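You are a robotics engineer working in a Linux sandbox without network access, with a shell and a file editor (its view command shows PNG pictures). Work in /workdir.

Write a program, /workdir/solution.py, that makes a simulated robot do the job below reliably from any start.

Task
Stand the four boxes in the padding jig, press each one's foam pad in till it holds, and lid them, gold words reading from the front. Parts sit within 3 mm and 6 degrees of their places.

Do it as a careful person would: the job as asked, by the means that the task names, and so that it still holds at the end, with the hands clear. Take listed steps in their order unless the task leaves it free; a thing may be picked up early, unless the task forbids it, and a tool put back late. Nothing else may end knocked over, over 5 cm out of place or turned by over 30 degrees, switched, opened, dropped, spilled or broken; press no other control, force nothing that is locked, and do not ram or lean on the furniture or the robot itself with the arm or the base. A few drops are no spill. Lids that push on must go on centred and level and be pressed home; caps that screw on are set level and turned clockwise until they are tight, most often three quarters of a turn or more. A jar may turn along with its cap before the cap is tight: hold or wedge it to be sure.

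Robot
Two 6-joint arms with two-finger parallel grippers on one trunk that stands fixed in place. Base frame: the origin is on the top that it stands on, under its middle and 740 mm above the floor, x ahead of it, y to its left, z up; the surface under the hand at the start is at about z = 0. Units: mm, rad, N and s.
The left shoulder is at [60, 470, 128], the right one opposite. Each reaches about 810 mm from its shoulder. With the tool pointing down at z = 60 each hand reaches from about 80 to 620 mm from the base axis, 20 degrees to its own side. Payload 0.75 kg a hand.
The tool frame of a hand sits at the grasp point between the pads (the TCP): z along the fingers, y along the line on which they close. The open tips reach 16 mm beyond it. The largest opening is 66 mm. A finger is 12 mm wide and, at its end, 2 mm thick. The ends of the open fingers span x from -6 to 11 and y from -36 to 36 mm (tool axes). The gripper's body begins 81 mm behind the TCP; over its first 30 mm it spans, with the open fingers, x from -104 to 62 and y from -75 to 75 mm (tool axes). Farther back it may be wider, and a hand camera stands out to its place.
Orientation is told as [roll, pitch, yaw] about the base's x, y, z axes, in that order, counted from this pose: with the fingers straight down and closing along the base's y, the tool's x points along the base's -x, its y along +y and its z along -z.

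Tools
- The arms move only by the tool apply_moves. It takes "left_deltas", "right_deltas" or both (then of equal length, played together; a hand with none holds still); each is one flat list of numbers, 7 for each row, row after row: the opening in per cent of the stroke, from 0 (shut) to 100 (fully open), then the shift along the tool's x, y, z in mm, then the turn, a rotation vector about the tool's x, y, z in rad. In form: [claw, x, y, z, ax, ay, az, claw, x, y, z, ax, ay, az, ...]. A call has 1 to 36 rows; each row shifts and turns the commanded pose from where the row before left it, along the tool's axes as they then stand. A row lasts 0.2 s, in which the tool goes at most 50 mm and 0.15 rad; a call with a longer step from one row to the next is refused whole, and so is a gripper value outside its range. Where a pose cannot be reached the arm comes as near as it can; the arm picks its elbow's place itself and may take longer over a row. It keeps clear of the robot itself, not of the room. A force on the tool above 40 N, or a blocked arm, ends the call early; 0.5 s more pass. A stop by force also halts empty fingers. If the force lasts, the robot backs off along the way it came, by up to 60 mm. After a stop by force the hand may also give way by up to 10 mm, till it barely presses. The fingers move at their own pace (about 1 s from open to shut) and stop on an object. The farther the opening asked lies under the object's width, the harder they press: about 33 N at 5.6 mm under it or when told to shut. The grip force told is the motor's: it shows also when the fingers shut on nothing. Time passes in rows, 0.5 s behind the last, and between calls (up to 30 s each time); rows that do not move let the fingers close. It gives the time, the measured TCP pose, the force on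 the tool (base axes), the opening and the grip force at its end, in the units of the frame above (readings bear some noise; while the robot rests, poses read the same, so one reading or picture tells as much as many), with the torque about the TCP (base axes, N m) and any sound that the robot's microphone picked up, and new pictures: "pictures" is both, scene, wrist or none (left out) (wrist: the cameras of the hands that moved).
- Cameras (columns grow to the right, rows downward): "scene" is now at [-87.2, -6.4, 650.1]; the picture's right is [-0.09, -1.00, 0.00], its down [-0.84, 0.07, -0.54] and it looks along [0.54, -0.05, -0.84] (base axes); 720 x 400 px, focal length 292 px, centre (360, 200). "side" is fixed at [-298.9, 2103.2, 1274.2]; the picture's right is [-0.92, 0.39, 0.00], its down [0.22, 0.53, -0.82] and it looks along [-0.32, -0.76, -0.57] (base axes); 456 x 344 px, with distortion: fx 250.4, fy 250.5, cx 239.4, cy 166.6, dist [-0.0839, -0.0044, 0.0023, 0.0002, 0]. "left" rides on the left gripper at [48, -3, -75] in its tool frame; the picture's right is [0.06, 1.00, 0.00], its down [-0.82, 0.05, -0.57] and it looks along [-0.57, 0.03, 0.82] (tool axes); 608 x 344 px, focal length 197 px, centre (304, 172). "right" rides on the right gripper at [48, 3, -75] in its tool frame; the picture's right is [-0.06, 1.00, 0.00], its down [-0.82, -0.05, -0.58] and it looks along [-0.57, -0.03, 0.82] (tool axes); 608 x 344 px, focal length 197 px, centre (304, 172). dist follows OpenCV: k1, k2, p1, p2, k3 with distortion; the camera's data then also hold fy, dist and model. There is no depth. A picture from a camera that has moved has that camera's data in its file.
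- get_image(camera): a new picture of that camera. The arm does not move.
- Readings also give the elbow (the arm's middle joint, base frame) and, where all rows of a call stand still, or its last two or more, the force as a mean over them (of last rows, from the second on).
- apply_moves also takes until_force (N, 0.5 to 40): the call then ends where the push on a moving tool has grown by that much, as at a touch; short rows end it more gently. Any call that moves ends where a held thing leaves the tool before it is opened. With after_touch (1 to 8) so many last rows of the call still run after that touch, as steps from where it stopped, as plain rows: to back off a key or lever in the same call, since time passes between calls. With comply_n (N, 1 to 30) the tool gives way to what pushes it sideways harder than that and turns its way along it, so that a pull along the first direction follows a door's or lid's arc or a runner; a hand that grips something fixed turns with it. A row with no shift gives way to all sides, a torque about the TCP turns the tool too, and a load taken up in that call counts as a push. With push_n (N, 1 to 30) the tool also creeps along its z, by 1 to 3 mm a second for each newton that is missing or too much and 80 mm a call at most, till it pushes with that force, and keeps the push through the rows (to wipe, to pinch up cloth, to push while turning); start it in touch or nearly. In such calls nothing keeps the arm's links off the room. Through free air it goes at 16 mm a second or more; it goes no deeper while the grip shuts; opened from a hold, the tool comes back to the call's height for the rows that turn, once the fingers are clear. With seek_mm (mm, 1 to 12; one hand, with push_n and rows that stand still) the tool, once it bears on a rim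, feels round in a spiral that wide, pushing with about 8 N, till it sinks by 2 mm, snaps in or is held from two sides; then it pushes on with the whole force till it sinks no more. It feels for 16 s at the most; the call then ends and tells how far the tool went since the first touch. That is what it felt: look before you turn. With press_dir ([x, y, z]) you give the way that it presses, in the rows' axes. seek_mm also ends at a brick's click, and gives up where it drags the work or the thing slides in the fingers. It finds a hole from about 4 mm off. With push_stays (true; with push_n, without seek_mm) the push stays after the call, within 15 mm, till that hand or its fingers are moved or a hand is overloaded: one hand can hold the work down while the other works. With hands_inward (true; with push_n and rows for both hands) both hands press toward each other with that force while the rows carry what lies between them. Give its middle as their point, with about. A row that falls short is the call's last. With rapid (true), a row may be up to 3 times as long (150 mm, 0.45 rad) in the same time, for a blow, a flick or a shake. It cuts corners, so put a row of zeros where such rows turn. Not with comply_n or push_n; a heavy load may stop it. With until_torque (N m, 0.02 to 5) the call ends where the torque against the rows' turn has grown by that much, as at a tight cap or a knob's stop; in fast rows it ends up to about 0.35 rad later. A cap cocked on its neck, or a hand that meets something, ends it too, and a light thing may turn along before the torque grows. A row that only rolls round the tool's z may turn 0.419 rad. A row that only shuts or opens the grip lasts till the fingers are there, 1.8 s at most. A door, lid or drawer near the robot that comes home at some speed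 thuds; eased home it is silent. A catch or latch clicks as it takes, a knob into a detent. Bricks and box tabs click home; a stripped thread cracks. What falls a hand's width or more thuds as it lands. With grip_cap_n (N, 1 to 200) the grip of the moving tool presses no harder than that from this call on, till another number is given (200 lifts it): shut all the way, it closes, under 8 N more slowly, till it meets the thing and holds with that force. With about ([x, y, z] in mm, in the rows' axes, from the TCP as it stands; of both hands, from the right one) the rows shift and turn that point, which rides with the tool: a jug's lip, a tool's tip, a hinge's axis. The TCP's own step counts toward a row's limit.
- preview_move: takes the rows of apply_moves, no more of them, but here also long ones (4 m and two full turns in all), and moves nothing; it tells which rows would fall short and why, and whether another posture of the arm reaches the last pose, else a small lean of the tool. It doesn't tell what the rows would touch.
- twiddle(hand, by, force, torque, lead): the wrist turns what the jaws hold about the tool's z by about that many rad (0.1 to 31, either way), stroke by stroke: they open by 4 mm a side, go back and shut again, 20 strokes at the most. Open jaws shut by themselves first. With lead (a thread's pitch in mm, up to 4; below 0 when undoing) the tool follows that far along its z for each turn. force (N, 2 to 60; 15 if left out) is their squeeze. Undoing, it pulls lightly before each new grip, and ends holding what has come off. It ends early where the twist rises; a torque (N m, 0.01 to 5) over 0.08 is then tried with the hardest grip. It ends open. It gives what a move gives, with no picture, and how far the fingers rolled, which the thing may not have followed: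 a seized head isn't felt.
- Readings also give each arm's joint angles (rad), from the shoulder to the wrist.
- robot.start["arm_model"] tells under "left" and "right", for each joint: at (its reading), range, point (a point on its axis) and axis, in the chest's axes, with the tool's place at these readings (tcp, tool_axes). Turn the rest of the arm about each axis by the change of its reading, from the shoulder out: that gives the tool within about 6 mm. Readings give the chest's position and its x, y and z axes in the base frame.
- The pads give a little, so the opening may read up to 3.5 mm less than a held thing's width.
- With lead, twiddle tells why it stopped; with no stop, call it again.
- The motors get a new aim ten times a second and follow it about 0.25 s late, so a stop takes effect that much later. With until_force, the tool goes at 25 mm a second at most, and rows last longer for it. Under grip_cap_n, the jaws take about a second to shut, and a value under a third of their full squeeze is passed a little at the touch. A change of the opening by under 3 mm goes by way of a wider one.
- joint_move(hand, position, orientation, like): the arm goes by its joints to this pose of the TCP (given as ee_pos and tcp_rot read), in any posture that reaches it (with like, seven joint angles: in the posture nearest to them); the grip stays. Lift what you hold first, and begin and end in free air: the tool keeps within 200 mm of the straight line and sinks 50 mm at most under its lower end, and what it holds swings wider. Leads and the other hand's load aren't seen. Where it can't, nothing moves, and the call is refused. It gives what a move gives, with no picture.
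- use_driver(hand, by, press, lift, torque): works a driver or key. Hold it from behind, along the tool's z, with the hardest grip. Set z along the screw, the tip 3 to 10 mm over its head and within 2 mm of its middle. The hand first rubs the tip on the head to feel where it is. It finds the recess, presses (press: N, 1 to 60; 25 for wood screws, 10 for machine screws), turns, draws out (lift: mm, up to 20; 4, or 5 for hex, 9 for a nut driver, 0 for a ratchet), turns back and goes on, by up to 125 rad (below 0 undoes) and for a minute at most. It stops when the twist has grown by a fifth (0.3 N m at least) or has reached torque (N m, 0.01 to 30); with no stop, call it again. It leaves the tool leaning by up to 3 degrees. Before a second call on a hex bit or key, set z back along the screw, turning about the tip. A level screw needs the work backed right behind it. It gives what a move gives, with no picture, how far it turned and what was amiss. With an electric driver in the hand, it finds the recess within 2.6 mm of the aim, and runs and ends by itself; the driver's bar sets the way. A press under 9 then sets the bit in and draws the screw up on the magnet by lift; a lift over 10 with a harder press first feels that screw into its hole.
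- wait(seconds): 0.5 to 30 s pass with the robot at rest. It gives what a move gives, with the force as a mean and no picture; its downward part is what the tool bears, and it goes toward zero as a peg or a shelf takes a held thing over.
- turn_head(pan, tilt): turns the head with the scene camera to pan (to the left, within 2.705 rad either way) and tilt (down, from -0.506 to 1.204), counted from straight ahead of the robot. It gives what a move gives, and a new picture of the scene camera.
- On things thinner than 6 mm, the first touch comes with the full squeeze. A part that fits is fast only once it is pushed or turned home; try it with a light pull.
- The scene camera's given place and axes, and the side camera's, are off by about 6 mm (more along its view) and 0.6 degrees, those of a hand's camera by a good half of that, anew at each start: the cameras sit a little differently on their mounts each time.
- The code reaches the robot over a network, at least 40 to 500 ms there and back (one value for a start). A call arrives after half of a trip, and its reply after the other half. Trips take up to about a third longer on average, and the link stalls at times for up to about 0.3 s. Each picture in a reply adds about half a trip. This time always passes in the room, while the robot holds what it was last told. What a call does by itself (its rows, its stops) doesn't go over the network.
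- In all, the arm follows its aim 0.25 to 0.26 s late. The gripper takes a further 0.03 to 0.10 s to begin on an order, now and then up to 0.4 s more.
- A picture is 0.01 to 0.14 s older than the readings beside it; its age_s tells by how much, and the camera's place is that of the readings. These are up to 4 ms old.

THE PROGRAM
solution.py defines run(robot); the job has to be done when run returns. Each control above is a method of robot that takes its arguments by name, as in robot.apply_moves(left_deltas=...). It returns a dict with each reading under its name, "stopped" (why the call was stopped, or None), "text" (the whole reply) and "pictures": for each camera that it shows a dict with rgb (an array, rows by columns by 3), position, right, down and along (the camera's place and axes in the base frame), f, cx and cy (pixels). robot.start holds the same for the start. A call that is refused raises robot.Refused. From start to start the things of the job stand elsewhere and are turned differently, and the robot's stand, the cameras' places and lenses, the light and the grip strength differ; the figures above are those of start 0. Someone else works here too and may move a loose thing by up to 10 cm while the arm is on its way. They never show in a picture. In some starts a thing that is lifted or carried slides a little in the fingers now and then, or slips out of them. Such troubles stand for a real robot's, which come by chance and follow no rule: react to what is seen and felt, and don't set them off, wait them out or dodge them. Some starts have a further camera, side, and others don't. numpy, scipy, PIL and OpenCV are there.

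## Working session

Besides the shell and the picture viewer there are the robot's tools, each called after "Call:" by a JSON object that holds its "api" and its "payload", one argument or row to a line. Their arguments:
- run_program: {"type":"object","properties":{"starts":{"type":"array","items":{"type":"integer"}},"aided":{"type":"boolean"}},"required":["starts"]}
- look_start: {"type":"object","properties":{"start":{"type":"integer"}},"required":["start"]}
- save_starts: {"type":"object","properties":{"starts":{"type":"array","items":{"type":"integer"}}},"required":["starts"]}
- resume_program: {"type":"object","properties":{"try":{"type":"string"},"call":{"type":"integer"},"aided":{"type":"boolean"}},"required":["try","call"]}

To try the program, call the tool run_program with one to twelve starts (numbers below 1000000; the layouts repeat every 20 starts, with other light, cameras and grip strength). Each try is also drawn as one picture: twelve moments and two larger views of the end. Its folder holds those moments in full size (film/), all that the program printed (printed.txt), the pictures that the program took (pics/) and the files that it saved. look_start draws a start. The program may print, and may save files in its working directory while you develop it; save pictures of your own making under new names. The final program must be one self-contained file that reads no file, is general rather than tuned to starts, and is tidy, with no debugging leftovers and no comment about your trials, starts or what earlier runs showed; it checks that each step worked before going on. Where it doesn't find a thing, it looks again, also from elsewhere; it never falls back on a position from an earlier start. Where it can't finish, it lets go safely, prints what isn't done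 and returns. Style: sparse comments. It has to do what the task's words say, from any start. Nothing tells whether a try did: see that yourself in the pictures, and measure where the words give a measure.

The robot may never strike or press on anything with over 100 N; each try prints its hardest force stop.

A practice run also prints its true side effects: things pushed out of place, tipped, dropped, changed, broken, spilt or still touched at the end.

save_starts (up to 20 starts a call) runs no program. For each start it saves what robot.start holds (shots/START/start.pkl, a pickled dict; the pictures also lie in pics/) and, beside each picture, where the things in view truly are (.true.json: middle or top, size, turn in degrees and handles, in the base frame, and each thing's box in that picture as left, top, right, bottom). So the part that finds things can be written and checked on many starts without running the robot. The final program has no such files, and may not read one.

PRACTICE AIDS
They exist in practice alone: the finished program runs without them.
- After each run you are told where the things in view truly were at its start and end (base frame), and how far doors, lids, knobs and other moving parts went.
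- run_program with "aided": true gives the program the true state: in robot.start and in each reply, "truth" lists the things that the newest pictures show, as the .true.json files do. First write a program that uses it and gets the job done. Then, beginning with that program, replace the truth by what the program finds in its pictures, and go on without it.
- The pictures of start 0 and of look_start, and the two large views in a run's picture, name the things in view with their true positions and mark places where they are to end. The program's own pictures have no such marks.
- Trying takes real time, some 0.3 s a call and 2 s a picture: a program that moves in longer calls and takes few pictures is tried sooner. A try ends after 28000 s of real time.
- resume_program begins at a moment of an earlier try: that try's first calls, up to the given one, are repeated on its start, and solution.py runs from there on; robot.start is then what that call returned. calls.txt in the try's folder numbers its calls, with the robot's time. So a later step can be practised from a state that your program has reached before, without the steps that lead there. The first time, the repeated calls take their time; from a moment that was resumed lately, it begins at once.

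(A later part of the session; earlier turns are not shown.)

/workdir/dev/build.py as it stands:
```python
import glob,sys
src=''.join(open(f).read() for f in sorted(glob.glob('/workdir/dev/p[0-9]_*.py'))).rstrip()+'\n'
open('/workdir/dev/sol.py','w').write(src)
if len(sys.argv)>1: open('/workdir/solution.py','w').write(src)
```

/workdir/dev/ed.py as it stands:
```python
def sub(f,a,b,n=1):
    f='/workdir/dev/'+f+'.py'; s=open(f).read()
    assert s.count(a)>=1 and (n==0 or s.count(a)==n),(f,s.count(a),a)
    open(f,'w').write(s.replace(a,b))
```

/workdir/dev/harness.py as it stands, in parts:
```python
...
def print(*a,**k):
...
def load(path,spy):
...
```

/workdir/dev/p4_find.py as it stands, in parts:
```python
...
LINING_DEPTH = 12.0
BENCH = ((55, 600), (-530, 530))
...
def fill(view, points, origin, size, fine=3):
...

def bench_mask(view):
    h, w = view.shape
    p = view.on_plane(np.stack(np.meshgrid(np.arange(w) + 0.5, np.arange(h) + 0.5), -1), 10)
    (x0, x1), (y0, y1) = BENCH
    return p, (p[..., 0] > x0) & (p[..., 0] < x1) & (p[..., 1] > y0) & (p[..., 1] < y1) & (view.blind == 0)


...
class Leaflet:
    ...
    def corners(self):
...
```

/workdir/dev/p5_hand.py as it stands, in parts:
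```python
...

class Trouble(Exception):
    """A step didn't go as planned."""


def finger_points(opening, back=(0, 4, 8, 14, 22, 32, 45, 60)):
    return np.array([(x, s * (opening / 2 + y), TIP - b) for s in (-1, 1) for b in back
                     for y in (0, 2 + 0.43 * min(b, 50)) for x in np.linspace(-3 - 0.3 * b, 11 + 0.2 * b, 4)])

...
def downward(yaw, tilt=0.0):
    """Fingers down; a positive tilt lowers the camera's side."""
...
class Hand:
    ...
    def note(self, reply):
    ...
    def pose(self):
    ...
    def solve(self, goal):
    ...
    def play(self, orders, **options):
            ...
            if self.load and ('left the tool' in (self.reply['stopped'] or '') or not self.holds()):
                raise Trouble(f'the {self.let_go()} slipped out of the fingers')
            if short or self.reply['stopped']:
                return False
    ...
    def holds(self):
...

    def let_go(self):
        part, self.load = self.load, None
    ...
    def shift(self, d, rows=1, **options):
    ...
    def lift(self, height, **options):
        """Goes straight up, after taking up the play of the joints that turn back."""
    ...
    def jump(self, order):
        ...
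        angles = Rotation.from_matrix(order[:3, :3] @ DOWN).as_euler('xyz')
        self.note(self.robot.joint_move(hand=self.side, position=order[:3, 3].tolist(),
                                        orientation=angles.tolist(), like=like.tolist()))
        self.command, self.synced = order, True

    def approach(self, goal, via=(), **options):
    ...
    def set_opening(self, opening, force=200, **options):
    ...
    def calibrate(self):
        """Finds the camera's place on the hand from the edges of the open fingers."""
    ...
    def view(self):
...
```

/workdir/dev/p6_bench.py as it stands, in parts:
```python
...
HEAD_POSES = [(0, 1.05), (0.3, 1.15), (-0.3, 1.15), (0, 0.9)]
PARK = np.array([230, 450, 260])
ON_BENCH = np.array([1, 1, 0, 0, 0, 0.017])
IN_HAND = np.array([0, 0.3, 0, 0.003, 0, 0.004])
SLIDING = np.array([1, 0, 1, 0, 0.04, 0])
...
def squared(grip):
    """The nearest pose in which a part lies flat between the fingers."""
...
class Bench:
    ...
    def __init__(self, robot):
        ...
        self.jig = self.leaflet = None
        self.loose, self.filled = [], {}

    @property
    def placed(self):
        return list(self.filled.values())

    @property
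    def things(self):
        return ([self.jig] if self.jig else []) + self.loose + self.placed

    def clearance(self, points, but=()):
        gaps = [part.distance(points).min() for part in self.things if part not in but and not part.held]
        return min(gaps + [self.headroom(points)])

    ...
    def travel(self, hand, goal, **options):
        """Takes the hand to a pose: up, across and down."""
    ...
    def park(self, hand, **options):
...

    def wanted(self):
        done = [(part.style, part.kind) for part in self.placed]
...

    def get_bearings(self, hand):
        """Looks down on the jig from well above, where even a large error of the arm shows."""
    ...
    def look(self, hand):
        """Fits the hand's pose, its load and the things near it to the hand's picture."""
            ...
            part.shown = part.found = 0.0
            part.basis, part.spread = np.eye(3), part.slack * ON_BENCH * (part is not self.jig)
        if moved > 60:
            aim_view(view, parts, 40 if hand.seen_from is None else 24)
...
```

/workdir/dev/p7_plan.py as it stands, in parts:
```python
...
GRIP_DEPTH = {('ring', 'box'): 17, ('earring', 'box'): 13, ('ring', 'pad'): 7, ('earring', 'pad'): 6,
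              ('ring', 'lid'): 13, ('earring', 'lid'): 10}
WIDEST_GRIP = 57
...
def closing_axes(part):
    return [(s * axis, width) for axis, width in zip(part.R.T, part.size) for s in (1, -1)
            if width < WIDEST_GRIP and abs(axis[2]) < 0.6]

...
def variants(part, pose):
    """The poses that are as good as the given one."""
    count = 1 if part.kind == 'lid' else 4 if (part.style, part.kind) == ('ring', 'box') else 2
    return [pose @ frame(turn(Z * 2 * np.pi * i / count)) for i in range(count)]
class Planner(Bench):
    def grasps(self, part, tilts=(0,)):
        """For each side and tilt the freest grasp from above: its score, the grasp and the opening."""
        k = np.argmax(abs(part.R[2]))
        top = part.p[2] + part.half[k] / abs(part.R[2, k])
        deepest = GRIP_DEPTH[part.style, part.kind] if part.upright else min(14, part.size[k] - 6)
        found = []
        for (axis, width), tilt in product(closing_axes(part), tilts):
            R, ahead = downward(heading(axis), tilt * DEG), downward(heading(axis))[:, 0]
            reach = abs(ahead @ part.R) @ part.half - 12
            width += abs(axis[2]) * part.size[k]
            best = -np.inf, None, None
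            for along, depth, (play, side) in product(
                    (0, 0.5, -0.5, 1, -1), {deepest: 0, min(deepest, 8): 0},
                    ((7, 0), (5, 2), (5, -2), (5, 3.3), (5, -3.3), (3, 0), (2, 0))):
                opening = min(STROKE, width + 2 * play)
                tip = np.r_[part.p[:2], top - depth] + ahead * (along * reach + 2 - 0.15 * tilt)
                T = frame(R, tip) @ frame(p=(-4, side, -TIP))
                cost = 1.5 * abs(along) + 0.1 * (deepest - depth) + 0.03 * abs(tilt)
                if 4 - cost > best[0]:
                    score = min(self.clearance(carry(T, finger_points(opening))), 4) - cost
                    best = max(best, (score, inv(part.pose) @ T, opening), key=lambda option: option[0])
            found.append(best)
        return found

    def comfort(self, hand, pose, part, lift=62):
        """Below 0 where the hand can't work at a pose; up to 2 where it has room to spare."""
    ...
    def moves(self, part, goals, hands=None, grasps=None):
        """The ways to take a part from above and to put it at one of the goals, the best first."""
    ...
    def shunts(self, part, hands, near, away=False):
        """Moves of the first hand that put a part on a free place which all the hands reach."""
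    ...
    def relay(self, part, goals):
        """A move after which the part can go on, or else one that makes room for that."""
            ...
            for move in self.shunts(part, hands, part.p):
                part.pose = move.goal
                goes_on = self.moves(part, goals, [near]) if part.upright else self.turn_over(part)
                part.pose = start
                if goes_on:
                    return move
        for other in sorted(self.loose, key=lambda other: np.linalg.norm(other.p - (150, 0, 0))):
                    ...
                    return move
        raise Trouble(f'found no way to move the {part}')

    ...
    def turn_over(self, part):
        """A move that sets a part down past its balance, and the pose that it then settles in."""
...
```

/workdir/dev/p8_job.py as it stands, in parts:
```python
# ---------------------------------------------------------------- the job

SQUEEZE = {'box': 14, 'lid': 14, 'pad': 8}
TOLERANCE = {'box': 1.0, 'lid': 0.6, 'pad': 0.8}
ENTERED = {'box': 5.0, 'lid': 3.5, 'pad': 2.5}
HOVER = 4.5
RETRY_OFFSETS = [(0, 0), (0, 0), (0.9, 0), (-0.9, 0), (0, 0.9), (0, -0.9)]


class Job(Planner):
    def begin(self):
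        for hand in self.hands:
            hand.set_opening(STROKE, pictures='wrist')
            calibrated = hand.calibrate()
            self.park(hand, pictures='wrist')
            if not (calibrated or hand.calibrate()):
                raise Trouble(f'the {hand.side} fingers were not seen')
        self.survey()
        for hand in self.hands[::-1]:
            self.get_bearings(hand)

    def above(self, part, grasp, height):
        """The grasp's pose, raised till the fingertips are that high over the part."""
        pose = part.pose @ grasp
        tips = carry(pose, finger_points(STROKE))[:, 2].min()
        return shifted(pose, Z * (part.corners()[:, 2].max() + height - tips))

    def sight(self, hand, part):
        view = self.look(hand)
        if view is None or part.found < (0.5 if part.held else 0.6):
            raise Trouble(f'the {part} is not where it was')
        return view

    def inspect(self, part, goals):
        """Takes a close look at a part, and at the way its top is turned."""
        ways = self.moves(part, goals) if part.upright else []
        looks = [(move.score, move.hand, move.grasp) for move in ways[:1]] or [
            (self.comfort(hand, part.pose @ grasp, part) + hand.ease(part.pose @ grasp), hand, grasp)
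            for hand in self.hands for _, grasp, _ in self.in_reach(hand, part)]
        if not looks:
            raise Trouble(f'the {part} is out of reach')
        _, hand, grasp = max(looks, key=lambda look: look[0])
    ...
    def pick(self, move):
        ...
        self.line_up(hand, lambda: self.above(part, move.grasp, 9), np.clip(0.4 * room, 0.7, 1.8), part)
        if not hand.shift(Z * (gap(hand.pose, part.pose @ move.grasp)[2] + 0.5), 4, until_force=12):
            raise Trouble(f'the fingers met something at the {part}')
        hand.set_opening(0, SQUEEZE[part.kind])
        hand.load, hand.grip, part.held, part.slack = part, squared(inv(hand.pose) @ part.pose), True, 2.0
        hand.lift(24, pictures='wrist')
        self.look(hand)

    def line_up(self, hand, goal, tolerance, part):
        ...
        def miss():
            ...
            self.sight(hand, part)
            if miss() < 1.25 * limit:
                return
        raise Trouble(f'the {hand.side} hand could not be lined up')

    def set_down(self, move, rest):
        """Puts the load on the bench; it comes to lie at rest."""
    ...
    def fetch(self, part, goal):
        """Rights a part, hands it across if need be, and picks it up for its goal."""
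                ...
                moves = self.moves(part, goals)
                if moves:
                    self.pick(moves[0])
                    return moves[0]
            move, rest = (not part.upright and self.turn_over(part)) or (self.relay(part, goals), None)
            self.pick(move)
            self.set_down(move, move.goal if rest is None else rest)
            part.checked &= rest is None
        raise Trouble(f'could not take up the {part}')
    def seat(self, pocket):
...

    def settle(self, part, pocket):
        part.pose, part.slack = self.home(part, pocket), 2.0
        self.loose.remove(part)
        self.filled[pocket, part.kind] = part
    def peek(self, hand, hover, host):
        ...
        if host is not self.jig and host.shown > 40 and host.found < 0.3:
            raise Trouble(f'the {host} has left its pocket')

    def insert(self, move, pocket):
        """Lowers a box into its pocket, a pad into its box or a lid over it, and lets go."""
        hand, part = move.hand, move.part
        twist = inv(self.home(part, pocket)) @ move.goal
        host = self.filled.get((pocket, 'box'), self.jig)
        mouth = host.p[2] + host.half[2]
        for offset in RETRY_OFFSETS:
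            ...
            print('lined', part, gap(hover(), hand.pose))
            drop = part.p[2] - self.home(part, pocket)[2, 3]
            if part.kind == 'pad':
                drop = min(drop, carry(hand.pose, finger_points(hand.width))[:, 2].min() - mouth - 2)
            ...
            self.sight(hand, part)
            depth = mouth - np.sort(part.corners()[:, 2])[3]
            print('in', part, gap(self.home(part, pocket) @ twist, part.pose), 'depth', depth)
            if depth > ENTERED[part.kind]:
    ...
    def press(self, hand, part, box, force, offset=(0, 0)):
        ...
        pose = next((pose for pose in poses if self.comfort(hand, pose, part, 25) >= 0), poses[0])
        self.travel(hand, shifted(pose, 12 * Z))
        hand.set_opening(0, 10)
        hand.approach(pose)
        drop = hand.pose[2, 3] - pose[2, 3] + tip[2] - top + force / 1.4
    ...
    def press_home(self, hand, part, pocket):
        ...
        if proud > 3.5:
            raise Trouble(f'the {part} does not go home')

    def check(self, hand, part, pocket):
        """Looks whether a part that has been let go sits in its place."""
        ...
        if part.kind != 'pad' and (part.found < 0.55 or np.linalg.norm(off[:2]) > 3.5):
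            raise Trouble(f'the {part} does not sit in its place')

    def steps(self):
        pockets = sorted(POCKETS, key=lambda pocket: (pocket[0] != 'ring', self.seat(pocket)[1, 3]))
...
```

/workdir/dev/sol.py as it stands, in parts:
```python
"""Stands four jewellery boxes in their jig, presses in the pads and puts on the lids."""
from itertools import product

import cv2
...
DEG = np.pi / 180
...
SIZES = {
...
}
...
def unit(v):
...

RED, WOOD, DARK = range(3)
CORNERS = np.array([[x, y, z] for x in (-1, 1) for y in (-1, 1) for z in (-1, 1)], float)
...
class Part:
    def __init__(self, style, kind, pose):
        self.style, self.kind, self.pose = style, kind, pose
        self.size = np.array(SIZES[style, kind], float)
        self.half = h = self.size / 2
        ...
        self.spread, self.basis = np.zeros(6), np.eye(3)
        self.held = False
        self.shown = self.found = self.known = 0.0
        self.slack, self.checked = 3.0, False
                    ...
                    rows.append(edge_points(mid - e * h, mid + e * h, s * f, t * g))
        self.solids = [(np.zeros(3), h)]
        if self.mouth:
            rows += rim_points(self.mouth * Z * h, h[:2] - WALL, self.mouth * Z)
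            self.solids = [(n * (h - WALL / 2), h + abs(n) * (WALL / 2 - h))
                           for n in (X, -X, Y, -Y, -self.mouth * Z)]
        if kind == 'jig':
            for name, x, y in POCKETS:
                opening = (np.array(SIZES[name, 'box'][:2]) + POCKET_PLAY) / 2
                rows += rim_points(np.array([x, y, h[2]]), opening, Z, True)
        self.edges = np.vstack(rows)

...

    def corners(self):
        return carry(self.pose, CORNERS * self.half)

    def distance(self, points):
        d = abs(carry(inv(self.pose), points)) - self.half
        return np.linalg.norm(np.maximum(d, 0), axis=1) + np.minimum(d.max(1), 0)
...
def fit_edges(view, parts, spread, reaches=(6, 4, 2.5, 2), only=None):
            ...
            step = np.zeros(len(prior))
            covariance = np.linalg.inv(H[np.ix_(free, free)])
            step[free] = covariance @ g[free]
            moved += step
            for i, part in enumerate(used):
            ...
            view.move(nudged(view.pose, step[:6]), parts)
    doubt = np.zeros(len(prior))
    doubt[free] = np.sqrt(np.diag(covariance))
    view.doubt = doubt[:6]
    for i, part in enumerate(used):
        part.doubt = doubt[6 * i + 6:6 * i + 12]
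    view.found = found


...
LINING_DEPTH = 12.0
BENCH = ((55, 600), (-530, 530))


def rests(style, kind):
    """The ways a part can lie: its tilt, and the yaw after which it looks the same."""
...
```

View /workdir/view/a.png

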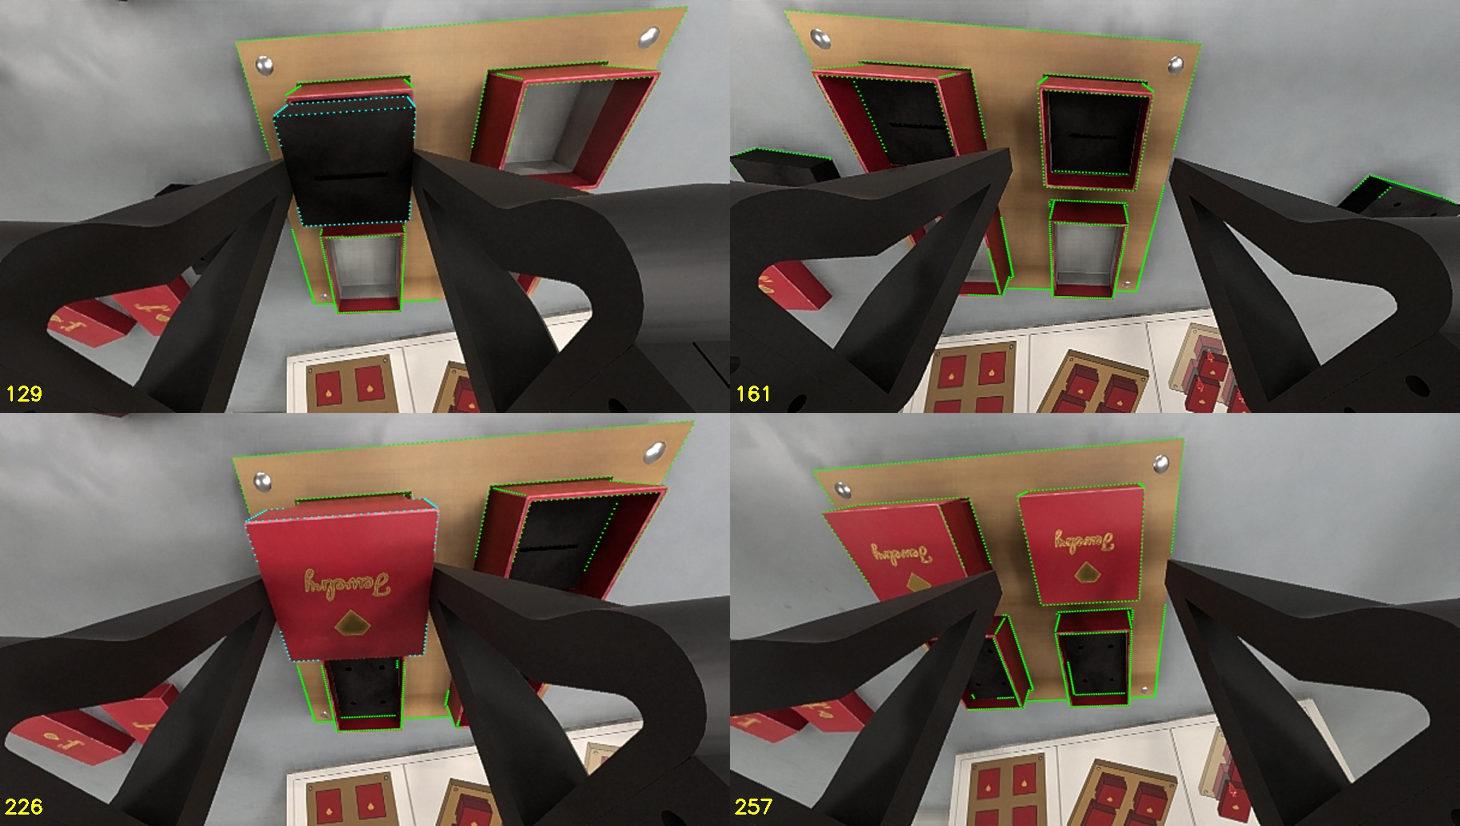

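```bash
cd /workdir/dev && cp -r /workdir/dev /workdir/dev_bak1 && python3 - <<'E'
from ed import sub
sub('p2_vision','RED, WOOD, DARK = range(3)','RED, WOOD, DARK, GREY = range(4)')
sub('p2_vision','''        self.held = False
        self.shown''','''        self.held = self.astray = False
        self.shown''')
sub('p2_vision','''        self.solids = [(np.zeros(3), h)]
        if self.mouth:
            rows += rim_points(self.mouth * Z * h, h[:2] - WALL, self.mouth * Z)
''','''        self.solids, self.hollows = [(np.zeros(3), h)], []
        if self.mouth:
            self.hollows = [(self.mouth * Z * h, h[:2] - WALL)]
''')
sub('p2_vision','''            for name, x, y in POCKETS:
                opening = (np.array(SIZES[name, 'box'][:2]) + POCKET_PLAY) / 2
                rows += rim_points(np.array([x, y, h[2]]), opening, Z, True)
''','''            self.hollows = [(np.array([x, y, h[2]]), np.add(SIZES[name, 'box'][:2], POCKET_PLAY) / 2)
                            for name, x, y in POCKETS]
        for centre, opening in self.hollows:
            rows += rim_points(centre, opening, Z * np.sign(centre[2]), kind == 'jig')
''')
sub('p2_vision','''            covariance = np.linalg.inv(H[np.ix_(free, free)])
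            step[free] = covariance @ g[free]
''','''            step[free] = np.linalg.solve(H[np.ix_(free, free)], g[free])
''')
sub('p2_vision','''    doubt = np.zeros(len(prior))
    doubt[free] = np.sqrt(np.diag(covariance))
    view.doubt = doubt[:6]
    for i, part in enumerate(used):
        part.doubt = doubt[6 * i + 6:6 * i + 12]
    view.found = found
''','')
sub('p4_find','''def bench_mask(view):
    h, w = view.shape
    p = view.on_plane(np.stack(np.meshgrid(np.arange(w) + 0.5, np.arange(h) + 0.5), -1), 10)
    (x0, x1), (y0, y1) = BENCH
    return p, (p[..., 0] > x0) & (p[..., 0] < x1) & (p[..., 1] > y0) & (p[..., 1] < y1) & (view.blind == 0)
''','''def pixels(view):
    h, w = view.shape
    return np.stack(np.meshgrid(np.arange(w) + 0.5, np.arange(h) + 0.5), -1)


def bench_mask(view, leaflet=None):
    p = view.on_plane(pixels(view), 10)
    (x0, x1), (y0, y1) = BENCH
    mask = (p[..., 0] > x0) & (p[..., 0] < x1) & (p[..., 1] > y0) & (p[..., 1] < y1) & (view.blind == 0)
    if leaflet:
        mask &= np.isinf(cast(leaflet.sheet, *leaflet.sheet.pose[None, :3].T, view.eye, view.rays(pixels(view))))
    return p, mask
''') if 0 else None
E
grep -n "bench_mask\|leaflet" p4_find.py
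```

```text
135:def bench_mask(view):
148:    ground, bench = bench_mask(view)
178:def find_leaflet(view):
197:def find_parts(view, known, leaflet):
199:    ground, bench = bench_mask(view)
205:    if leaflet:
206:        bench &= fill(view, leaflet.corners(), (0, 0), (w, h), 1) == 0
```

```bash
cd /workdir/dev && python3 - <<'E'
from ed import sub
sub('p4_find','''def bench_mask(view):
    h, w = view.shape
    p = view.on_plane(np.stack(np.meshgrid(np.arange(w) + 0.5, np.arange(h) + 0.5), -1), 10)
''','''def pixels(view):
    h, w = view.shape
    return np.stack(np.meshgrid(np.arange(w) + 0.5, np.arange(h) + 0.5), -1)


def bench_mask(view):
    p = view.on_plane(pixels(view), 10)
''')
s=open('p4_find.py').read().rstrip()+'''


def cast(part, R, p, eye, rays):
    """For each of some poses and each ray: how far off the ray meets the part, and which colour it meets."""
    half = part.half.astype(np.float32)[:, None, None]
    o = np.einsum('kji,kj->ik', R, eye - p).astype(np.float32)[..., None]
    d = R.transpose(2, 0, 1).astype(np.float32) @ rays.T.astype(np.float32) + np.float32(1e-9)
    middle, extent = -o / d, half / abs(d)
    near, far = (middle - extent).max(0), (middle + extent).min(0)
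    x, y, z = o + near * d
    hollow = np.zeros(near.shape, bool)
    for centre, opening in part.hollows:
        hollow |= (abs(x - centre[0]) < opening[0]) & (abs(y - centre[1]) < opening[1]) & (z * centre[2] > 0)
    lining = hollow & ((o[2] + far * d[2]) * part.mouth < half[2] - LINING_DEPTH) & (part.mouth != 0)
    return np.where((near < far) & (near > 0), np.where(hollow, far, near), np.inf), np.where(lining, GREY, part.colour)


class Surplus:
    """How much better each colour fits the pixels of a view than what the known things would show."""

    def __init__(self, view, known, leaflet):
        self.view, self.rays = view, unit(view.rays(pixels(view)))
        self.depth, colour = np.full(view.shape, 2000.0), np.full(view.shape, GREY)
        for part in known:
            near = cv2.dilate(fill(view, part.corners(), (0, 0), view.shape[::-1], 1), np.ones((3, 3))) > 0
            depth, shown = cast(part, part.R[None], part.p[None], view.eye, self.rays[near])
            colour[near] = np.where(depth[0] < self.depth[near], shown[0], colour[near])
            self.depth[near] = np.minimum(depth[0], self.depth[near])
        seen = view.classes.copy()
        red = cv2.morphologyEx(seen[..., RED], cv2.MORPH_CLOSE, np.ones((15, 15)))
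        gold = np.minimum(red, seen[..., WOOD]) * (cv2.blur(seen[..., RED], (25, 25)) > 0.55)
        seen += gold[..., None] * (1, -1, 0)
        seen = np.dstack([seen, 1 - seen.sum(2)])
        ground, usable = bench_mask(view)
        if leaflet:
            usable &= carry(inv(leaflet.pose), ground)[..., 0] < 0
        self.gain = (seen - np.take_along_axis(seen, colour[..., None], 2)) * usable[..., None]

    def near(self, points, colour, radius=10):
        """The mean gain of a colour round each of some points."""
        scale = self.view.f / np.linalg.norm(points.mean(0) - self.view.eye)
        image = cv2.GaussianBlur(self.gain[..., colour].astype(np.float32), (0, 0), radius * scale)
        uv = self.view.project(points)
        return sample(image, uv[None])[0] * self.view.open_at(uv, 0)

    def rater(self, part, place):
        """A function that tells which area (mm2) poses of a part near a place would explain."""
        way = place - self.view.eye
        scale = self.view.f / np.linalg.norm(way)
        stride = max(1, int(4 * scale))
        rays, gain, depth = (a[::stride, ::stride] for a in (self.rays, self.gain, self.depth))
        use = (np.linalg.norm(np.cross(rays, way), axis=2) < np.linalg.norm(part.half) + 25) & gain.any(2)
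        rays, depth = rays[use], depth[use]
        gain = gain[use] * (rays @ self.view.pose[:3, 2:3]) ** 3 * (stride / scale) ** 2

        def rate(R, p):
            near, colour = cast(part, R, p, self.view.eye, rays)
            return ((near < depth) * np.where(colour == GREY, gain[:, GREY], gain[:, part.colour])).sum(1)

        return rate


def find_stray(key, surpluses, known, place):
    """Looks for a part in any attitude near a place, in views from several sides."""
    part, random = Part(*key, np.eye(4)), np.random.default_rng(0)
    grid = np.array(list(product(range(-120, 121, 8), range(-120, 121, 8), range(10, 75, 8)))) + place * (1, 1, 0)
    place = grid[sum(surplus.near(grid, part.colour) for surplus in surpluses).argmax()]
    raters = [surplus.rater(part, place) for surplus in surpluses]

    def rate(R, p):
        sunk = (abs(R[:, 2]) @ part.half - p[:, 2]).clip(0)
        return np.concatenate([sum(rater(R[i:i + 100], p[i:i + 100]) for rater in raters)
                               for i in range(0, len(p), 100)]) - 40 * sunk

    flips = Rotation.create_group('O').as_matrix()
    R, p = Rotation.random(3000, random).as_matrix(), place + random.normal(0, 9, (3000, 3))
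    for i, size in enumerate(np.geomspace(5, 0.5, 18)):
        best = np.argsort(-rate(R, p))[:int(6 + 60 * 0.8 ** i)]
        steps = random.normal(0, size, (len(best), 30, 6)) * (np.arange(30) > 0)[:, None]
        tries = Rotation.from_rotvec(steps[..., 3:].reshape(-1, 3) / 25).as_matrix() @ np.repeat(R[best], 30, 0)
        tries[1::6] = tries[1::6] @ random.choice(flips, len(tries) // 6)
        places = (p[best, None] + steps[..., :3]).reshape(-1, 3)
        fittest = rate(tries, places).reshape(-1, 30).argmax(1) + 30 * np.arange(len(best))
        R, p = tries[fittest], places[fittest]
    best = rate(R, p).argmax()
    part.pose, part.spread, part.astray = frame(R[best], p[best]), np.array([1, 1, 1, 0.04, 0.04, 0.04]), True
    found = shown = 0
    for surplus in surpluses * 2:
        fit_edges(surplus.view, known + [part], np.zeros(6), (4, 2.5), [part])
        found, shown = found + part.found * part.shown, shown + part.shown
    part.score = rate(part.R[None], part.p[None])[0] / len(surpluses)
    part.found = found / max(shown, 1)
    return part

'''
open('p4_find.py','w').write(s+'\n')
E
cat util.py | head -30; sed -n 1,40p t15.py
```

```text
import pickle,sys,json,glob,os,time
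sys.path.insert(0,'/workdir')
from mont import mont
for _f in sorted(glob.glob('/workdir/dev/p[0-9]_*.py')): exec(compile(open(_f).read(),_f,'exec'))
np.set_printoptions(precision=2,suppress=True,linewidth=200)
def truth_parts(things):
    out=[]
    for t in things:
        w=t['name'].split()
        if w[0] not in('ring','earring'): continue
        R=turn(Z*t['yaw']*DEG)
        if t['tilt']>135: R=R@turn(Y*np.pi)
        elif t['tilt']>45: R=R@turn(Y*np.pi/2)
        out.append(Part(w[0],w[-1],frame(R,t['centre'])))
    return out
def draw(view,parts,s=2,found=True):
    im=cv2.resize(np.clip(view.rgb[...,::-1],0,255).astype('u1'),None,fx=s,fy=s,interpolation=cv2.INTER_CUBIC)
    cs,_=cv2.findContours(cv2.resize(view.blind,None,fx=s,fy=s),cv2.RETR_LIST,cv2.CHAIN_APPROX_SIMPLE); cv2.drawContours(im,cs,-1,(255,0,255),1)
    for p in parts:
        o=Outline(view,p,parts)
        for uv,c in zip(o.uv,o.crease):
            cv2.circle(im,tuple(((uv*s-.5)*16).astype(int)),12,(255,255,0) if c else (0,255,0),-1,cv2.LINE_AA,4)
    return im
def read_tcp(r,h): return frame(Rotation.from_euler('xyz',r[h+'_tcp_rot']).as_matrix()@DOWN,r[h+'_ee_pos'])
# replay saved looks
from harness import *
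from harness import _look0
import glob
run=glob.glob('/workdir/runs/%s*'%sys.argv[1])[0]
for f in sorted(glob.glob(run+'/look*.pkl')):
    n=int(f[-7:-4])
    if sys.argv[2:] and str(n) not in sys.argv[2:]: continue
    j=load(f,None); hs=[h for h in j.hands if not h.parked and h.picture is not None]
    if not hs or (not hs[0].load and not sys.argv[2:]): continue
    h=hs[0]; p0=h.pose; g0=h.grip
    for p in j.things: p.known=getattr(p,'known',0.85)
    t=time.time(); v=_look0(j,h); g=gap(p0,h.pose)
    print(n,'' if v else 'UNSURE',g[:3],g[3:]/DEG,h.load and (str(h.load),round(h.load.found,2)),g0[:3,3],h.grip[:3,3],turn_of(square(h.grip))/DEG,round(time.time()-t,2))
```

```bash
cd /workdir/dev && python3 - <<'E'
from ed import sub
sub('p2_vision','''    def corners(self):
        return carry(self.pose, CORNERS * self.half)

    def distance(self, points):
        d = abs(''','''    @property
    def up(self):
        """The normal of the face that lies on top."""
        k = np.argmax(abs(self.R[2]))
        return self.R[:, k] * np.sign(self.R[2, k])

    def corners(self):
        return carry(self.pose, CORNERS * self.half)

    def distance(self, points):
        d = abs(''')
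sub('p2_vision','''        self.style, self.kind, self.pose = style, kind, pose
        self.size = np.array(SIZES[style, kind], float)''','''        self.style, self.kind, self.key, self.pose = style, kind, (style, kind), pose
        self.size = np.array(SIZES[self.key], float)''')
sub('p4_find','''    part.pose, part.spread, part.astray = frame(R[best], p[best]), np.array([1, 1, 1, 0.04, 0.04, 0.04]), True
''','''    flip = turn(Y * np.pi * (part.kind == 'pad' and R[best, 2, 2] < 0))
    part.pose, part.spread, part.astray = frame(R[best] @ flip, p[best]), ANY_WAY, True
''')
sub('p4_find','''BENCH = ((55, 600), (-530, 530))
''','''BENCH = ((55, 600), (-530, 530))
ON_BENCH = np.array([1, 1, 0, 0, 0, 0.017])
ANY_WAY = np.array([1, 1, 1, 0.03, 0.03, 0.03])
''')
sub('p6_bench','''ON_BENCH = np.array([1, 1, 0, 0, 0, 0.017])
''','')
# hand
sub('p5_hand','''class Trouble(Exception):
    """A step didn't go as planned."""
''','''class Trouble(Exception):
    """A step didn't go as planned; part is the one whose place is in doubt."""

    def __init__(self, text, part=None):
        super().__init__(text)
        self.part = part
''')
sub('p5_hand','''                raise Trouble(f'the {self.let_go()} slipped out of the fingers')
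''','''                raise Trouble(f'the {self.load} slipped out of the fingers', self.let_go())
''')
sub('p5_hand','''        self.note(self.robot.joint_move(hand=self.side, position=order[:3, 3].tolist(),
                                        orientation=angles.tolist(), like=like.tolist()))
        self.command, self.synced = order, True
''','''        with suppress(self.robot.Refused):
            self.note(self.robot.joint_move(hand=self.side, position=order[:3, 3].tolist(),
                                            orientation=angles.tolist(), like=like.tolist()))
            self.command, self.synced = order, True
''')
sub('p1_base','from itertools import product\n','from contextlib import suppress\nfrom itertools import product\n')
# bench
s=open('p6_bench.py').read()
a=s.index('    def wanted(self):'); b=s.index('    def get_bearings')
s=s[:a]+'''    def lacking(self, parts):
        """The kinds of which there are too few, if these are the loose parts."""
        keys = [part.key for part in parts + list(self.filled.values())]
        return [key for key in SIZES if key[0] for _ in range(2 - keys.count(key))]

    def survey(self):
        """Finds the parts that lie flat on the bench, with the head's camera. Gives the best view."""
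        best = None
        for pan, tilt in HEAD_POSES:
            view = View(self.robot.turn_head(pan=pan, tilt=tilt)['pictures']['scene'])
            if self.jig:
                self.jig.spread = np.zeros(6)
                fit_edges(view, [self.jig], np.array([4, 4, 4, 0.004, 0.004, 0.004]), (4, 2.5, 2))
            self.jig = self.jig or find_jig(view)
            self.leaflet = self.leaflet or find_leaflet(view)
            if self.jig is None:
                continue
            found, parts = find_parts(view, [self.jig] + self.placed, self.leaflet), []
            for part in sorted(found, key=lambda part: -part.match):
                depth = -min(other.distance(carry(part.pose, part.edges[:, :3])).min() for other in parts + [self.jig])
                if part.key in self.lacking(parts) and depth < 6:
                    parts.append(part)
            wrong = len(self.lacking(parts)) + len(found) - len(parts)
            if best is None or wrong < best[0]:
                best, self.loose = (wrong, view), parts
            if wrong == 0 and self.leaflet:
                break
        if best is None:
            raise Trouble('the jig was not found')
        return best[1]

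'''+s[b:]
open('p6_bench.py','w').write(s)
sub('p6_bench','''        return list(self.filled.values())
''','''        return [part for (pocket, _), part in self.filled.items() if (pocket, 'box') in self.filled]
''')
sub('p6_bench','''            part.basis, part.spread = np.eye(3), part.slack * ON_BENCH * (part is not self.jig)
''','''            freedom = 0.5 * ANY_WAY if part.astray else ON_BENCH * (part is not self.jig)
            part.basis, part.spread = np.eye(3), part.slack * freedom
''')
# plan
s=open('p7_plan.py').read()
a=s.index('    def grasps(self'); b=s.index('    def comfort')
s=s[:a]+'''    def grasps(self, part, tilts=(0,)):
        """For each side and tilt the freest grasp from above: its score, the grasp and the opening."""
        height = abs(part.up @ part.R) @ part.size
        deepest = GRIP_DEPTH[part.key] if part.upright else min(14, height - 6)
        depths = sorted({deepest, min(deepest, 8), 5 if part.astray else deepest}, reverse=True)
        found = []
        for (axis, width), tilt in product(closing_axes(part), tilts):
            ahead = np.cross(part.up, axis)
            R = np.c_[ahead, axis, -part.up] @ turn(-Y * tilt * DEG)
            reach = abs(ahead @ part.R) @ part.half - (7 if part.astray else 12)
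            best = -np.inf, None, None
            for along, depth, (play, side) in product(
                    (0, 0.5, -0.5, 1, -1), depths, ((7, 0), (5, 2), (5, -2), (5, 3.3), (5, -3.3), (3, 0), (2, 0))):
                opening = min(STROKE, width + 2 * play)
                tip = part.p + part.up * (height / 2 - depth) + ahead * (along * reach + 2 - 0.15 * tilt)
                T = frame(R, tip) @ frame(p=(-4, side, -TIP))
                cost = 1.5 * abs(along) + 0.1 * (deepest - depth) + 0.03 * abs(tilt)
                if 4 - cost > best[0]:
                    score = min(self.clearance(carry(T, finger_points(opening))), 4) - cost
                    best = max(best, (score, inv(part.pose) @ T, opening), key=lambda option: option[0])
            found.append(best)
        return found

'''+s[b:]
open('p7_plan.py','w').write(s)
sub('p7_plan','''            if width < WIDEST_GRIP and abs(axis[2]) < 0.6]''','''            if width < WIDEST_GRIP and abs(axis[2]) < 0.65 and abs(axis @ part.up) < 0.5]''')
sub('p7_plan',"4 if (part.style, part.kind) == ('ring', 'box') else 2","4 if part.key == ('ring', 'box') else 2")
sub('p7_plan','''                part.pose = move.goal
                goes_on = self.moves(part, goals, [near]) if part.upright else self.turn_over(part)
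                part.pose = start
                if goes_on:
''','''                part.pose = move.goal
                goes_on = self.moves(part, goals, [near]) if part.upright else self.turn_over(part)
                part.pose = start
                if goes_on or part.astray:
''')
sub('p7_plan',"raise Trouble(f'found no way to move the {part}')","raise Trouble(f'found no way to move the {part}', part)")
# job
s=open('p8_job.py').read()
a=s.index('class Job(Planner):'); b=s.index('    def sight')
s=s[:a]+'''class Worker(Planner):
    """The handling of single parts."""

    def above(self, part, grasp, height):
        """The grasp's pose, raised till the fingertips are that high over the part and its neighbours."""
        pose = part.pose @ grasp
        tips = carry(pose, finger_points(STROKE, (0,)))
        top = max(other.corners()[:, 2].max() - 4 * (other is not part) for other in self.things
                  if other is part or other.distance(tips).min() < 14)
        return shifted(pose, part.up * (top + height - tips[:, 2].min()) / part.up[2])

'''+s[b:]
a=s.index('    def steps(self)')
s=s[:a].rstrip()+'\n\n\n'
open('p8_job.py','w').write(s)
sub('p8_job','# ---------------------------------------------------------------- the job','# ---------------------------------------------------------------- handling')
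sub('p8_job',"raise Trouble(f'the {part} is not where it was')","raise Trouble(f'the {part} is not where it was', part)")
sub('p8_job',"raise Trouble(f'the {part} is out of reach')","raise Trouble(f'the {part} is out of reach', part)")
sub('p8_job','''        if not hand.shift(Z * (gap(hand.pose, part.pose @ move.grasp)[2] + 0.5), 4, until_force=12):
            raise Trouble(f'the fingers met something at the {part}')
        hand.set_opening(0, SQUEEZE[part.kind])
        hand.load, hand.grip, part.held, part.slack = part, squared(inv(hand.pose) @ part.pose), True, 2.0
        hand.lift(24, pictures='wrist')
''','''        drop = gap(part.pose @ move.grasp, hand.pose)[:3] @ part.up - 0.5
        if not hand.shift(-drop * part.up, int(drop / 6) + 1, until_force=12):
            raise Trouble(f'the fingers met something at the {part}', part)
        hand.set_opening(0, SQUEEZE[part.kind])
        hand.take(part, squared(inv(hand.pose) @ part.pose))
        hand.lift(max(24, drop), pictures='wrist')
''')
sub('p5_hand','''    def let_go(self):''','''    def take(self, part, grip):
        self.load, self.grip = part, grip
        part.held, part.astray, part.slack = True, False, 2.0
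        if not self.holds():
            raise Trouble(f'the fingers did not close on the {part}', self.let_go())

    def let_go(self):''')
sub('p8_job','''            if miss() < 1.25 * limit:
                return
        raise Trouble(f'the {hand.side} hand could not be lined up')
''','''            if miss() < 1.25 * limit:
                return
        if miss() > 3:
            raise Trouble(f'the {hand.side} hand could not be lined up')
''')
sub('p8_job','''                if moves:
                    self.pick(moves[0])
                    return moves[0]
            move, rest = (not part.upright and self.turn_over(part)) or (self.relay(part, goals), None)
''','''                if moves:
                    move = moves[self.setbacks // 2 % len(moves)]
                    self.pick(move)
                    return move
            turns = not part.upright and not part.astray and self.turn_over(part)
            move, rest = turns or (self.relay(part, goals), None)
''')
sub('p6_bench','''        self.loose, self.filled = [], {}
''','''        self.loose, self.filled = [], {}
        self.setbacks = 0
''')
sub('p8_job','''    def settle(self, part, pocket):
        part.pose, part.slack = self.home(part, pocket), 2.0
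''','''    def depth(self, part, pocket):
        """How far a part has entered its pocket or its box, or come down over it."""
        host = self.jig if part.kind == 'box' else self.filled[pocket, 'box']
        return host.p[2] + host.half[2] - np.sort(part.corners()[:, 2])[3]

    def settle(self, part, pocket):
        part.pose, part.slack, part.astray = self.home(part, pocket), 2.0, False
''')
sub('p8_job',"raise Trouble(f'the {host} has left its pocket')","raise Trouble(f'the {host} has left its pocket', host)")
sub('p8_job','''            depth = mouth - np.sort(part.corners()[:, 2])[3]
''','''            depth = self.depth(part, pocket)
''')
sub('p8_job','''            drop = part.p[2] - self.home(part, pocket)[2, 3]
''','''            drop = part.p[2] - self.home(part, pocket)[2, 3] + (part.kind == 'box')
''')
sub('p8_job','''        self.travel(hand, shifted(pose, 12 * Z))
        hand.set_opening(0, 10)
''','''        if np.linalg.norm(hand.seen_from[:3, 3] - pose[:3, 3]) > 70:
            self.travel(hand, shifted(pose, 12 * Z), pictures='wrist')
            self.look(hand)
        self.travel(hand, shifted(pose, 12 * Z))
        hand.set_opening(0, 10)
''')
sub('p8_job',"raise Trouble(f'the {part} does not go home')","raise Trouble(f'the {part} does not go home', part)")
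sub('p8_job',"raise Trouble(f'the {part} does not sit in its place')","raise Trouble(f'the {part} does not sit in its place', part)")
open('p9_run.py','w').write('''# ---------------------------------------------------------------- the job

PATIENCE = 9
MOST_STEPS = 50


class Job(Worker):
    def steps(self):
        pockets = sorted(POCKETS, key=lambda pocket: (pocket[0] != 'ring', self.seat(pocket)[1, 3]))
        return [(pocket, kind) for kind in ('box', 'pad', 'lid') for pocket in pockets
                if (pocket, kind) not in self.filled]

    def nearest_hand(self, place):
        return min(self.hands, key=lambda hand: np.linalg.norm(hand.shoulder - place))

    def landed_in(self, part):
        """The pocket at which a dropped part has come to lie as if it had been put there."""
        for pocket, kind in self.steps():
            if part.key == (pocket[0], kind) and kind == self.steps()[0][1] and part.upright:
                home = carry(self.home(part, pocket), CORNERS * part.half)
                apart = np.linalg.norm(part.corners()[:, None, :2] - home[:, :2], axis=2).min(1)
                if apart.max() < 5.5 and self.depth(part, pocket) > ENTERED[kind]:
                    return pocket
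        return None

    def step(self):
        """Brings one more part into its place."""
        pocket, kind = self.steps()[0]
        parts = sorted((part for part in self.loose if part.key == (pocket[0], kind)),
                       key=lambda part: (not part.astray, part.p[1]))
        if not parts:
            raise Trouble(f'no {pocket[0]} {kind} was found')
        part = parts[0 if parts[0].astray else self.setbacks // 3 % len(parts)]
        if self.landed_in(part):
            pocket, hand = self.landed_in(part), self.nearest_hand(part.p)
            self.settle(part, pocket)
        else:
            move = self.fetch(part, self.home(part, pocket))
            hand = move.hand
            self.insert(move, pocket)
        try:
            hand.lift(26)
            if kind != 'box':
                self.press_home(hand, part, pocket)
            self.check(hand, part, pocket)
        except Trouble:
            del self.filled[pocket, kind]
            raise
        print(f'The {part} is in its place.')

    def withdraw(self, hand):
        """Puts down what the hand holds and takes the hand out of the way."""
        if hand.load:
            hand.lift(15)
            move = next(self.shunts(hand.load, [hand], hand.load.p), None)
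            if move:
                self.set_down(move, move.goal)
            else:
                hand.shift(-Z * hand.load.corners()[:, 2].min(), 12, until_force=7)
                hand.let_go()
        if not hand.parked:
            hand.set_opening(min(hand.width + 12, STROKE) if hand.width > 1 else 0)
            hand.lift(np.clip(125 - hand.pose[2, 3], 0, 90))
            hand.opening = STROKE
            self.park(hand)

    def look_round(self, place):
        """Looks at a place from up to three sides."""
        hand, count = self.nearest_hand(place), 0
        ahead = np.arctan2(*(place - hand.shoulder)[1::-1])
        hand.opening = STROKE
        for angle in (60, 0, -60, 30, -30, 100, -100):
            R = downward(ahead + angle * DEG, 20 * DEG)
            pose = frame(R, np.r_[place[:2] + 40 * unit(R[:2, 0]), 150])
            if count < 3 and self.comfort(hand, pose, None, 0) >= 0:
                count += 1
                self.travel(hand, pose, pictures='wrist')
                yield self.look(hand) or hand.view()

    def hunt(self, key, overview, last_seen):
        """Seeks a part that may lie anyhow, where the head's camera shows colour that isn't explained."""
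        grid = np.array(list(product(range(90, 480, 8), range(-440, 441, 8), [25])), float)
        merit = Surplus(overview, self.things, self.leaflet).near(grid, Part(*key, np.eye(4)).colour)
        merit -= 0.002 * np.linalg.norm((grid - last_seen)[:, :2], axis=1).clip(0, 200)
        for _ in range(2):
            place = grid[merit.argmax()]
            merit[np.linalg.norm(grid - place, axis=1) < 70] = -np.inf
            views = list(self.look_round(place))
            if len(views) > 1:
                part = find_stray(key, [Surplus(view, self.things, self.leaflet) for view in views], self.things, place)
                print('stray', part, part.p, part.R[2], part.score, part.found)
                if part.score > 350 and part.found > 0.55:
                    if part.up[2] > np.cos(4 * DEG) and part.corners()[:, 2].min() < 3:
                        level = turn(np.cross(part.up, Z)) @ part.R
                        part.pose, part.astray = lying(part, level, part.p), False
                    self.loose.append(part)
                    return

    def review(self):
        """Looks over the jig, and strikes off what no longer sits in it."""
        tops = {pocket: (pocket, kind) for kind in ('box', 'lid') for pocket in POCKETS
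                if self.filled.get((pocket, kind)) in self.placed}
        for side in (-1, 1):
            due = {step: self.filled[step] for pocket, step in tops.items() if pocket[1] * side > 0}
            for _ in self.look_round(carry(self.jig.pose, (45 * side, 0, 0))) if due else ():
                due = {step: part for step, part in due.items() if part.found < 0.6 or part.shown < 30}
                if not due:
                    break
            for step, part in due.items():
                print(f'The {part} is no longer in its place.')
                del self.filled[step]

    def take_stock(self, doubted):
        """Finds out afresh where everything is."""
        for hand in self.hands:
            if hand.camera is None:
                hand.set_opening(STROKE, pictures='wrist')
                if not hand.calibrate():
                    self.park(hand)
                    hand.calibrate()
            self.withdraw(hand)
            if hand.camera is None:
                raise Trouble(f'the {hand.side} fingers were not seen')
        overview = self.survey()
        for hand in self.hands[::-1]:
            if hand.seen_from is None or self.setbacks % 3 == 2:
                self.get_bearings(hand)
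        if doubted in self.placed or self.setbacks % 3 == 2:
            self.review()
        last_seen = doubted.p if doubted else self.jig.p
        if doubted and self.setbacks > 1:
            self.loose = [part for part in self.loose if np.linalg.norm(part.p - last_seen) > 20]
        for key in self.lacking(self.loose):
            self.hunt(key, overview, last_seen)

    def work(self):
        unsure, doubted = True, None
        for _ in range(MOST_STEPS):
            try:
                if unsure:
                    self.take_stock(doubted)
                unsure, doubted = False, None
                if self.steps():
                    self.step()
                    self.setbacks = 0
                if not self.steps():
                    self.review()
                    if not self.steps():
                        return
                    unsure = True
            except (Trouble, self.robot.Refused, ValueError, cv2.error) as trouble:
                print(f'Trouble: {trouble}.')
                unsure, doubted = True, getattr(trouble, 'part', None) or doubted
                self.setbacks += 1
                if self.setbacks > PATIENCE:
                    return

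    def finish(self):
        for hand in self.hands * 2:
            with suppress(Trouble, self.robot.Refused):
                self.withdraw(hand)
        undone = [f'{pocket[0]} {kind}' for kind in ('box', 'pad', 'lid') for pocket in POCKETS
                  if (pocket, kind) not in self.filled]
        print('Not in place: ' + ', '.join(undone) + '.' if undone else 'All four boxes are padded and lidded.')


def run(robot):
    job = Job(robot)
    job.work()
    job.finish()
''')
sub('p8_job','''        twist = inv(self.home(part, pocket)) @ move.goal
''','''        twist = inv(self.home(part, pocket)) @ move.goal
        hand.heard = ''
''')
E
python3 build.py && python3 -c "import sol" && cat t12.py | head -40
```

```text
from harness import *
import json
from util import truth_parts
for s in (map(int,sys.argv[1:]) if sys.argv[1:] else range(20)):
    S=pickle.load(open(f'/workdir/shots/{s}/start.pkl','rb'))
    class R: start=S
    job=Job(R); v=View(S['pictures']['scene']); job.jig=find_jig(v); job.leaflet=find_leaflet(v)
    f=f'/workdir/shots/{s}/pics/000_scene.true.json'; d=json.load(open(f)) if os.path.exists(f) else []; d=d if isinstance(d,list) else d.get('things')
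    job.loose=[Part(p.style,p.kind,p.pose) for p in truth_parts(d)] or find_parts(v,[job.jig],job.leaflet)
    out=[]; t=time.time()
    for kind in('box','pad','lid'):
        for style in('ring','earring'):
            parts=sorted([p for p in job.loose if (p.style,p.kind)==(style,kind)],key=lambda p:p.p[1])
            pockets=sorted([k for k in POCKETS if k[0]==style],key=lambda k:job.seat(k)[1,3])
            for p,k in zip(parts,pockets):
                goal=shifted(job.seat(k),Z*{'box':0,'pad':20,'lid':10}[kind]); goals=variants(p,goal); txt=style[0]+kind[0]+':'
                try:
                  for i in range(6):
                    ms=job.moves(p,goals) if p.upright else []
                    if ms:
                        m=ms[0]; c=job.clearance(carry(p.pose@m.grasp,finger_points(m.opening))); txt+=m.hand.side[0].upper()+(f'<{np.degrees(np.arccos(-m.grasp[2,2])):.0f}' if m.grasp[2,2]>-.99 else '')+(f'({c:.1f})' if c<3.5 else ''); break
                    m,rest=(not p.upright and job.turn_over(p)) or (job.relay(p,goals),None)
                    txt+=('t' if rest is not None else 'r' if m.part is p else 'c')+m.hand.side[0]+' '; m.part.pose=m.goal if rest is None else rest
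                except Trouble as e: txt+='FAIL'
                p.pose=goal; job.loose.remove(p); job.filled[k,kind]=p; out.append(txt)
    print(s,' | '.join(out),round(time.time()-t,1),flush=True)
```

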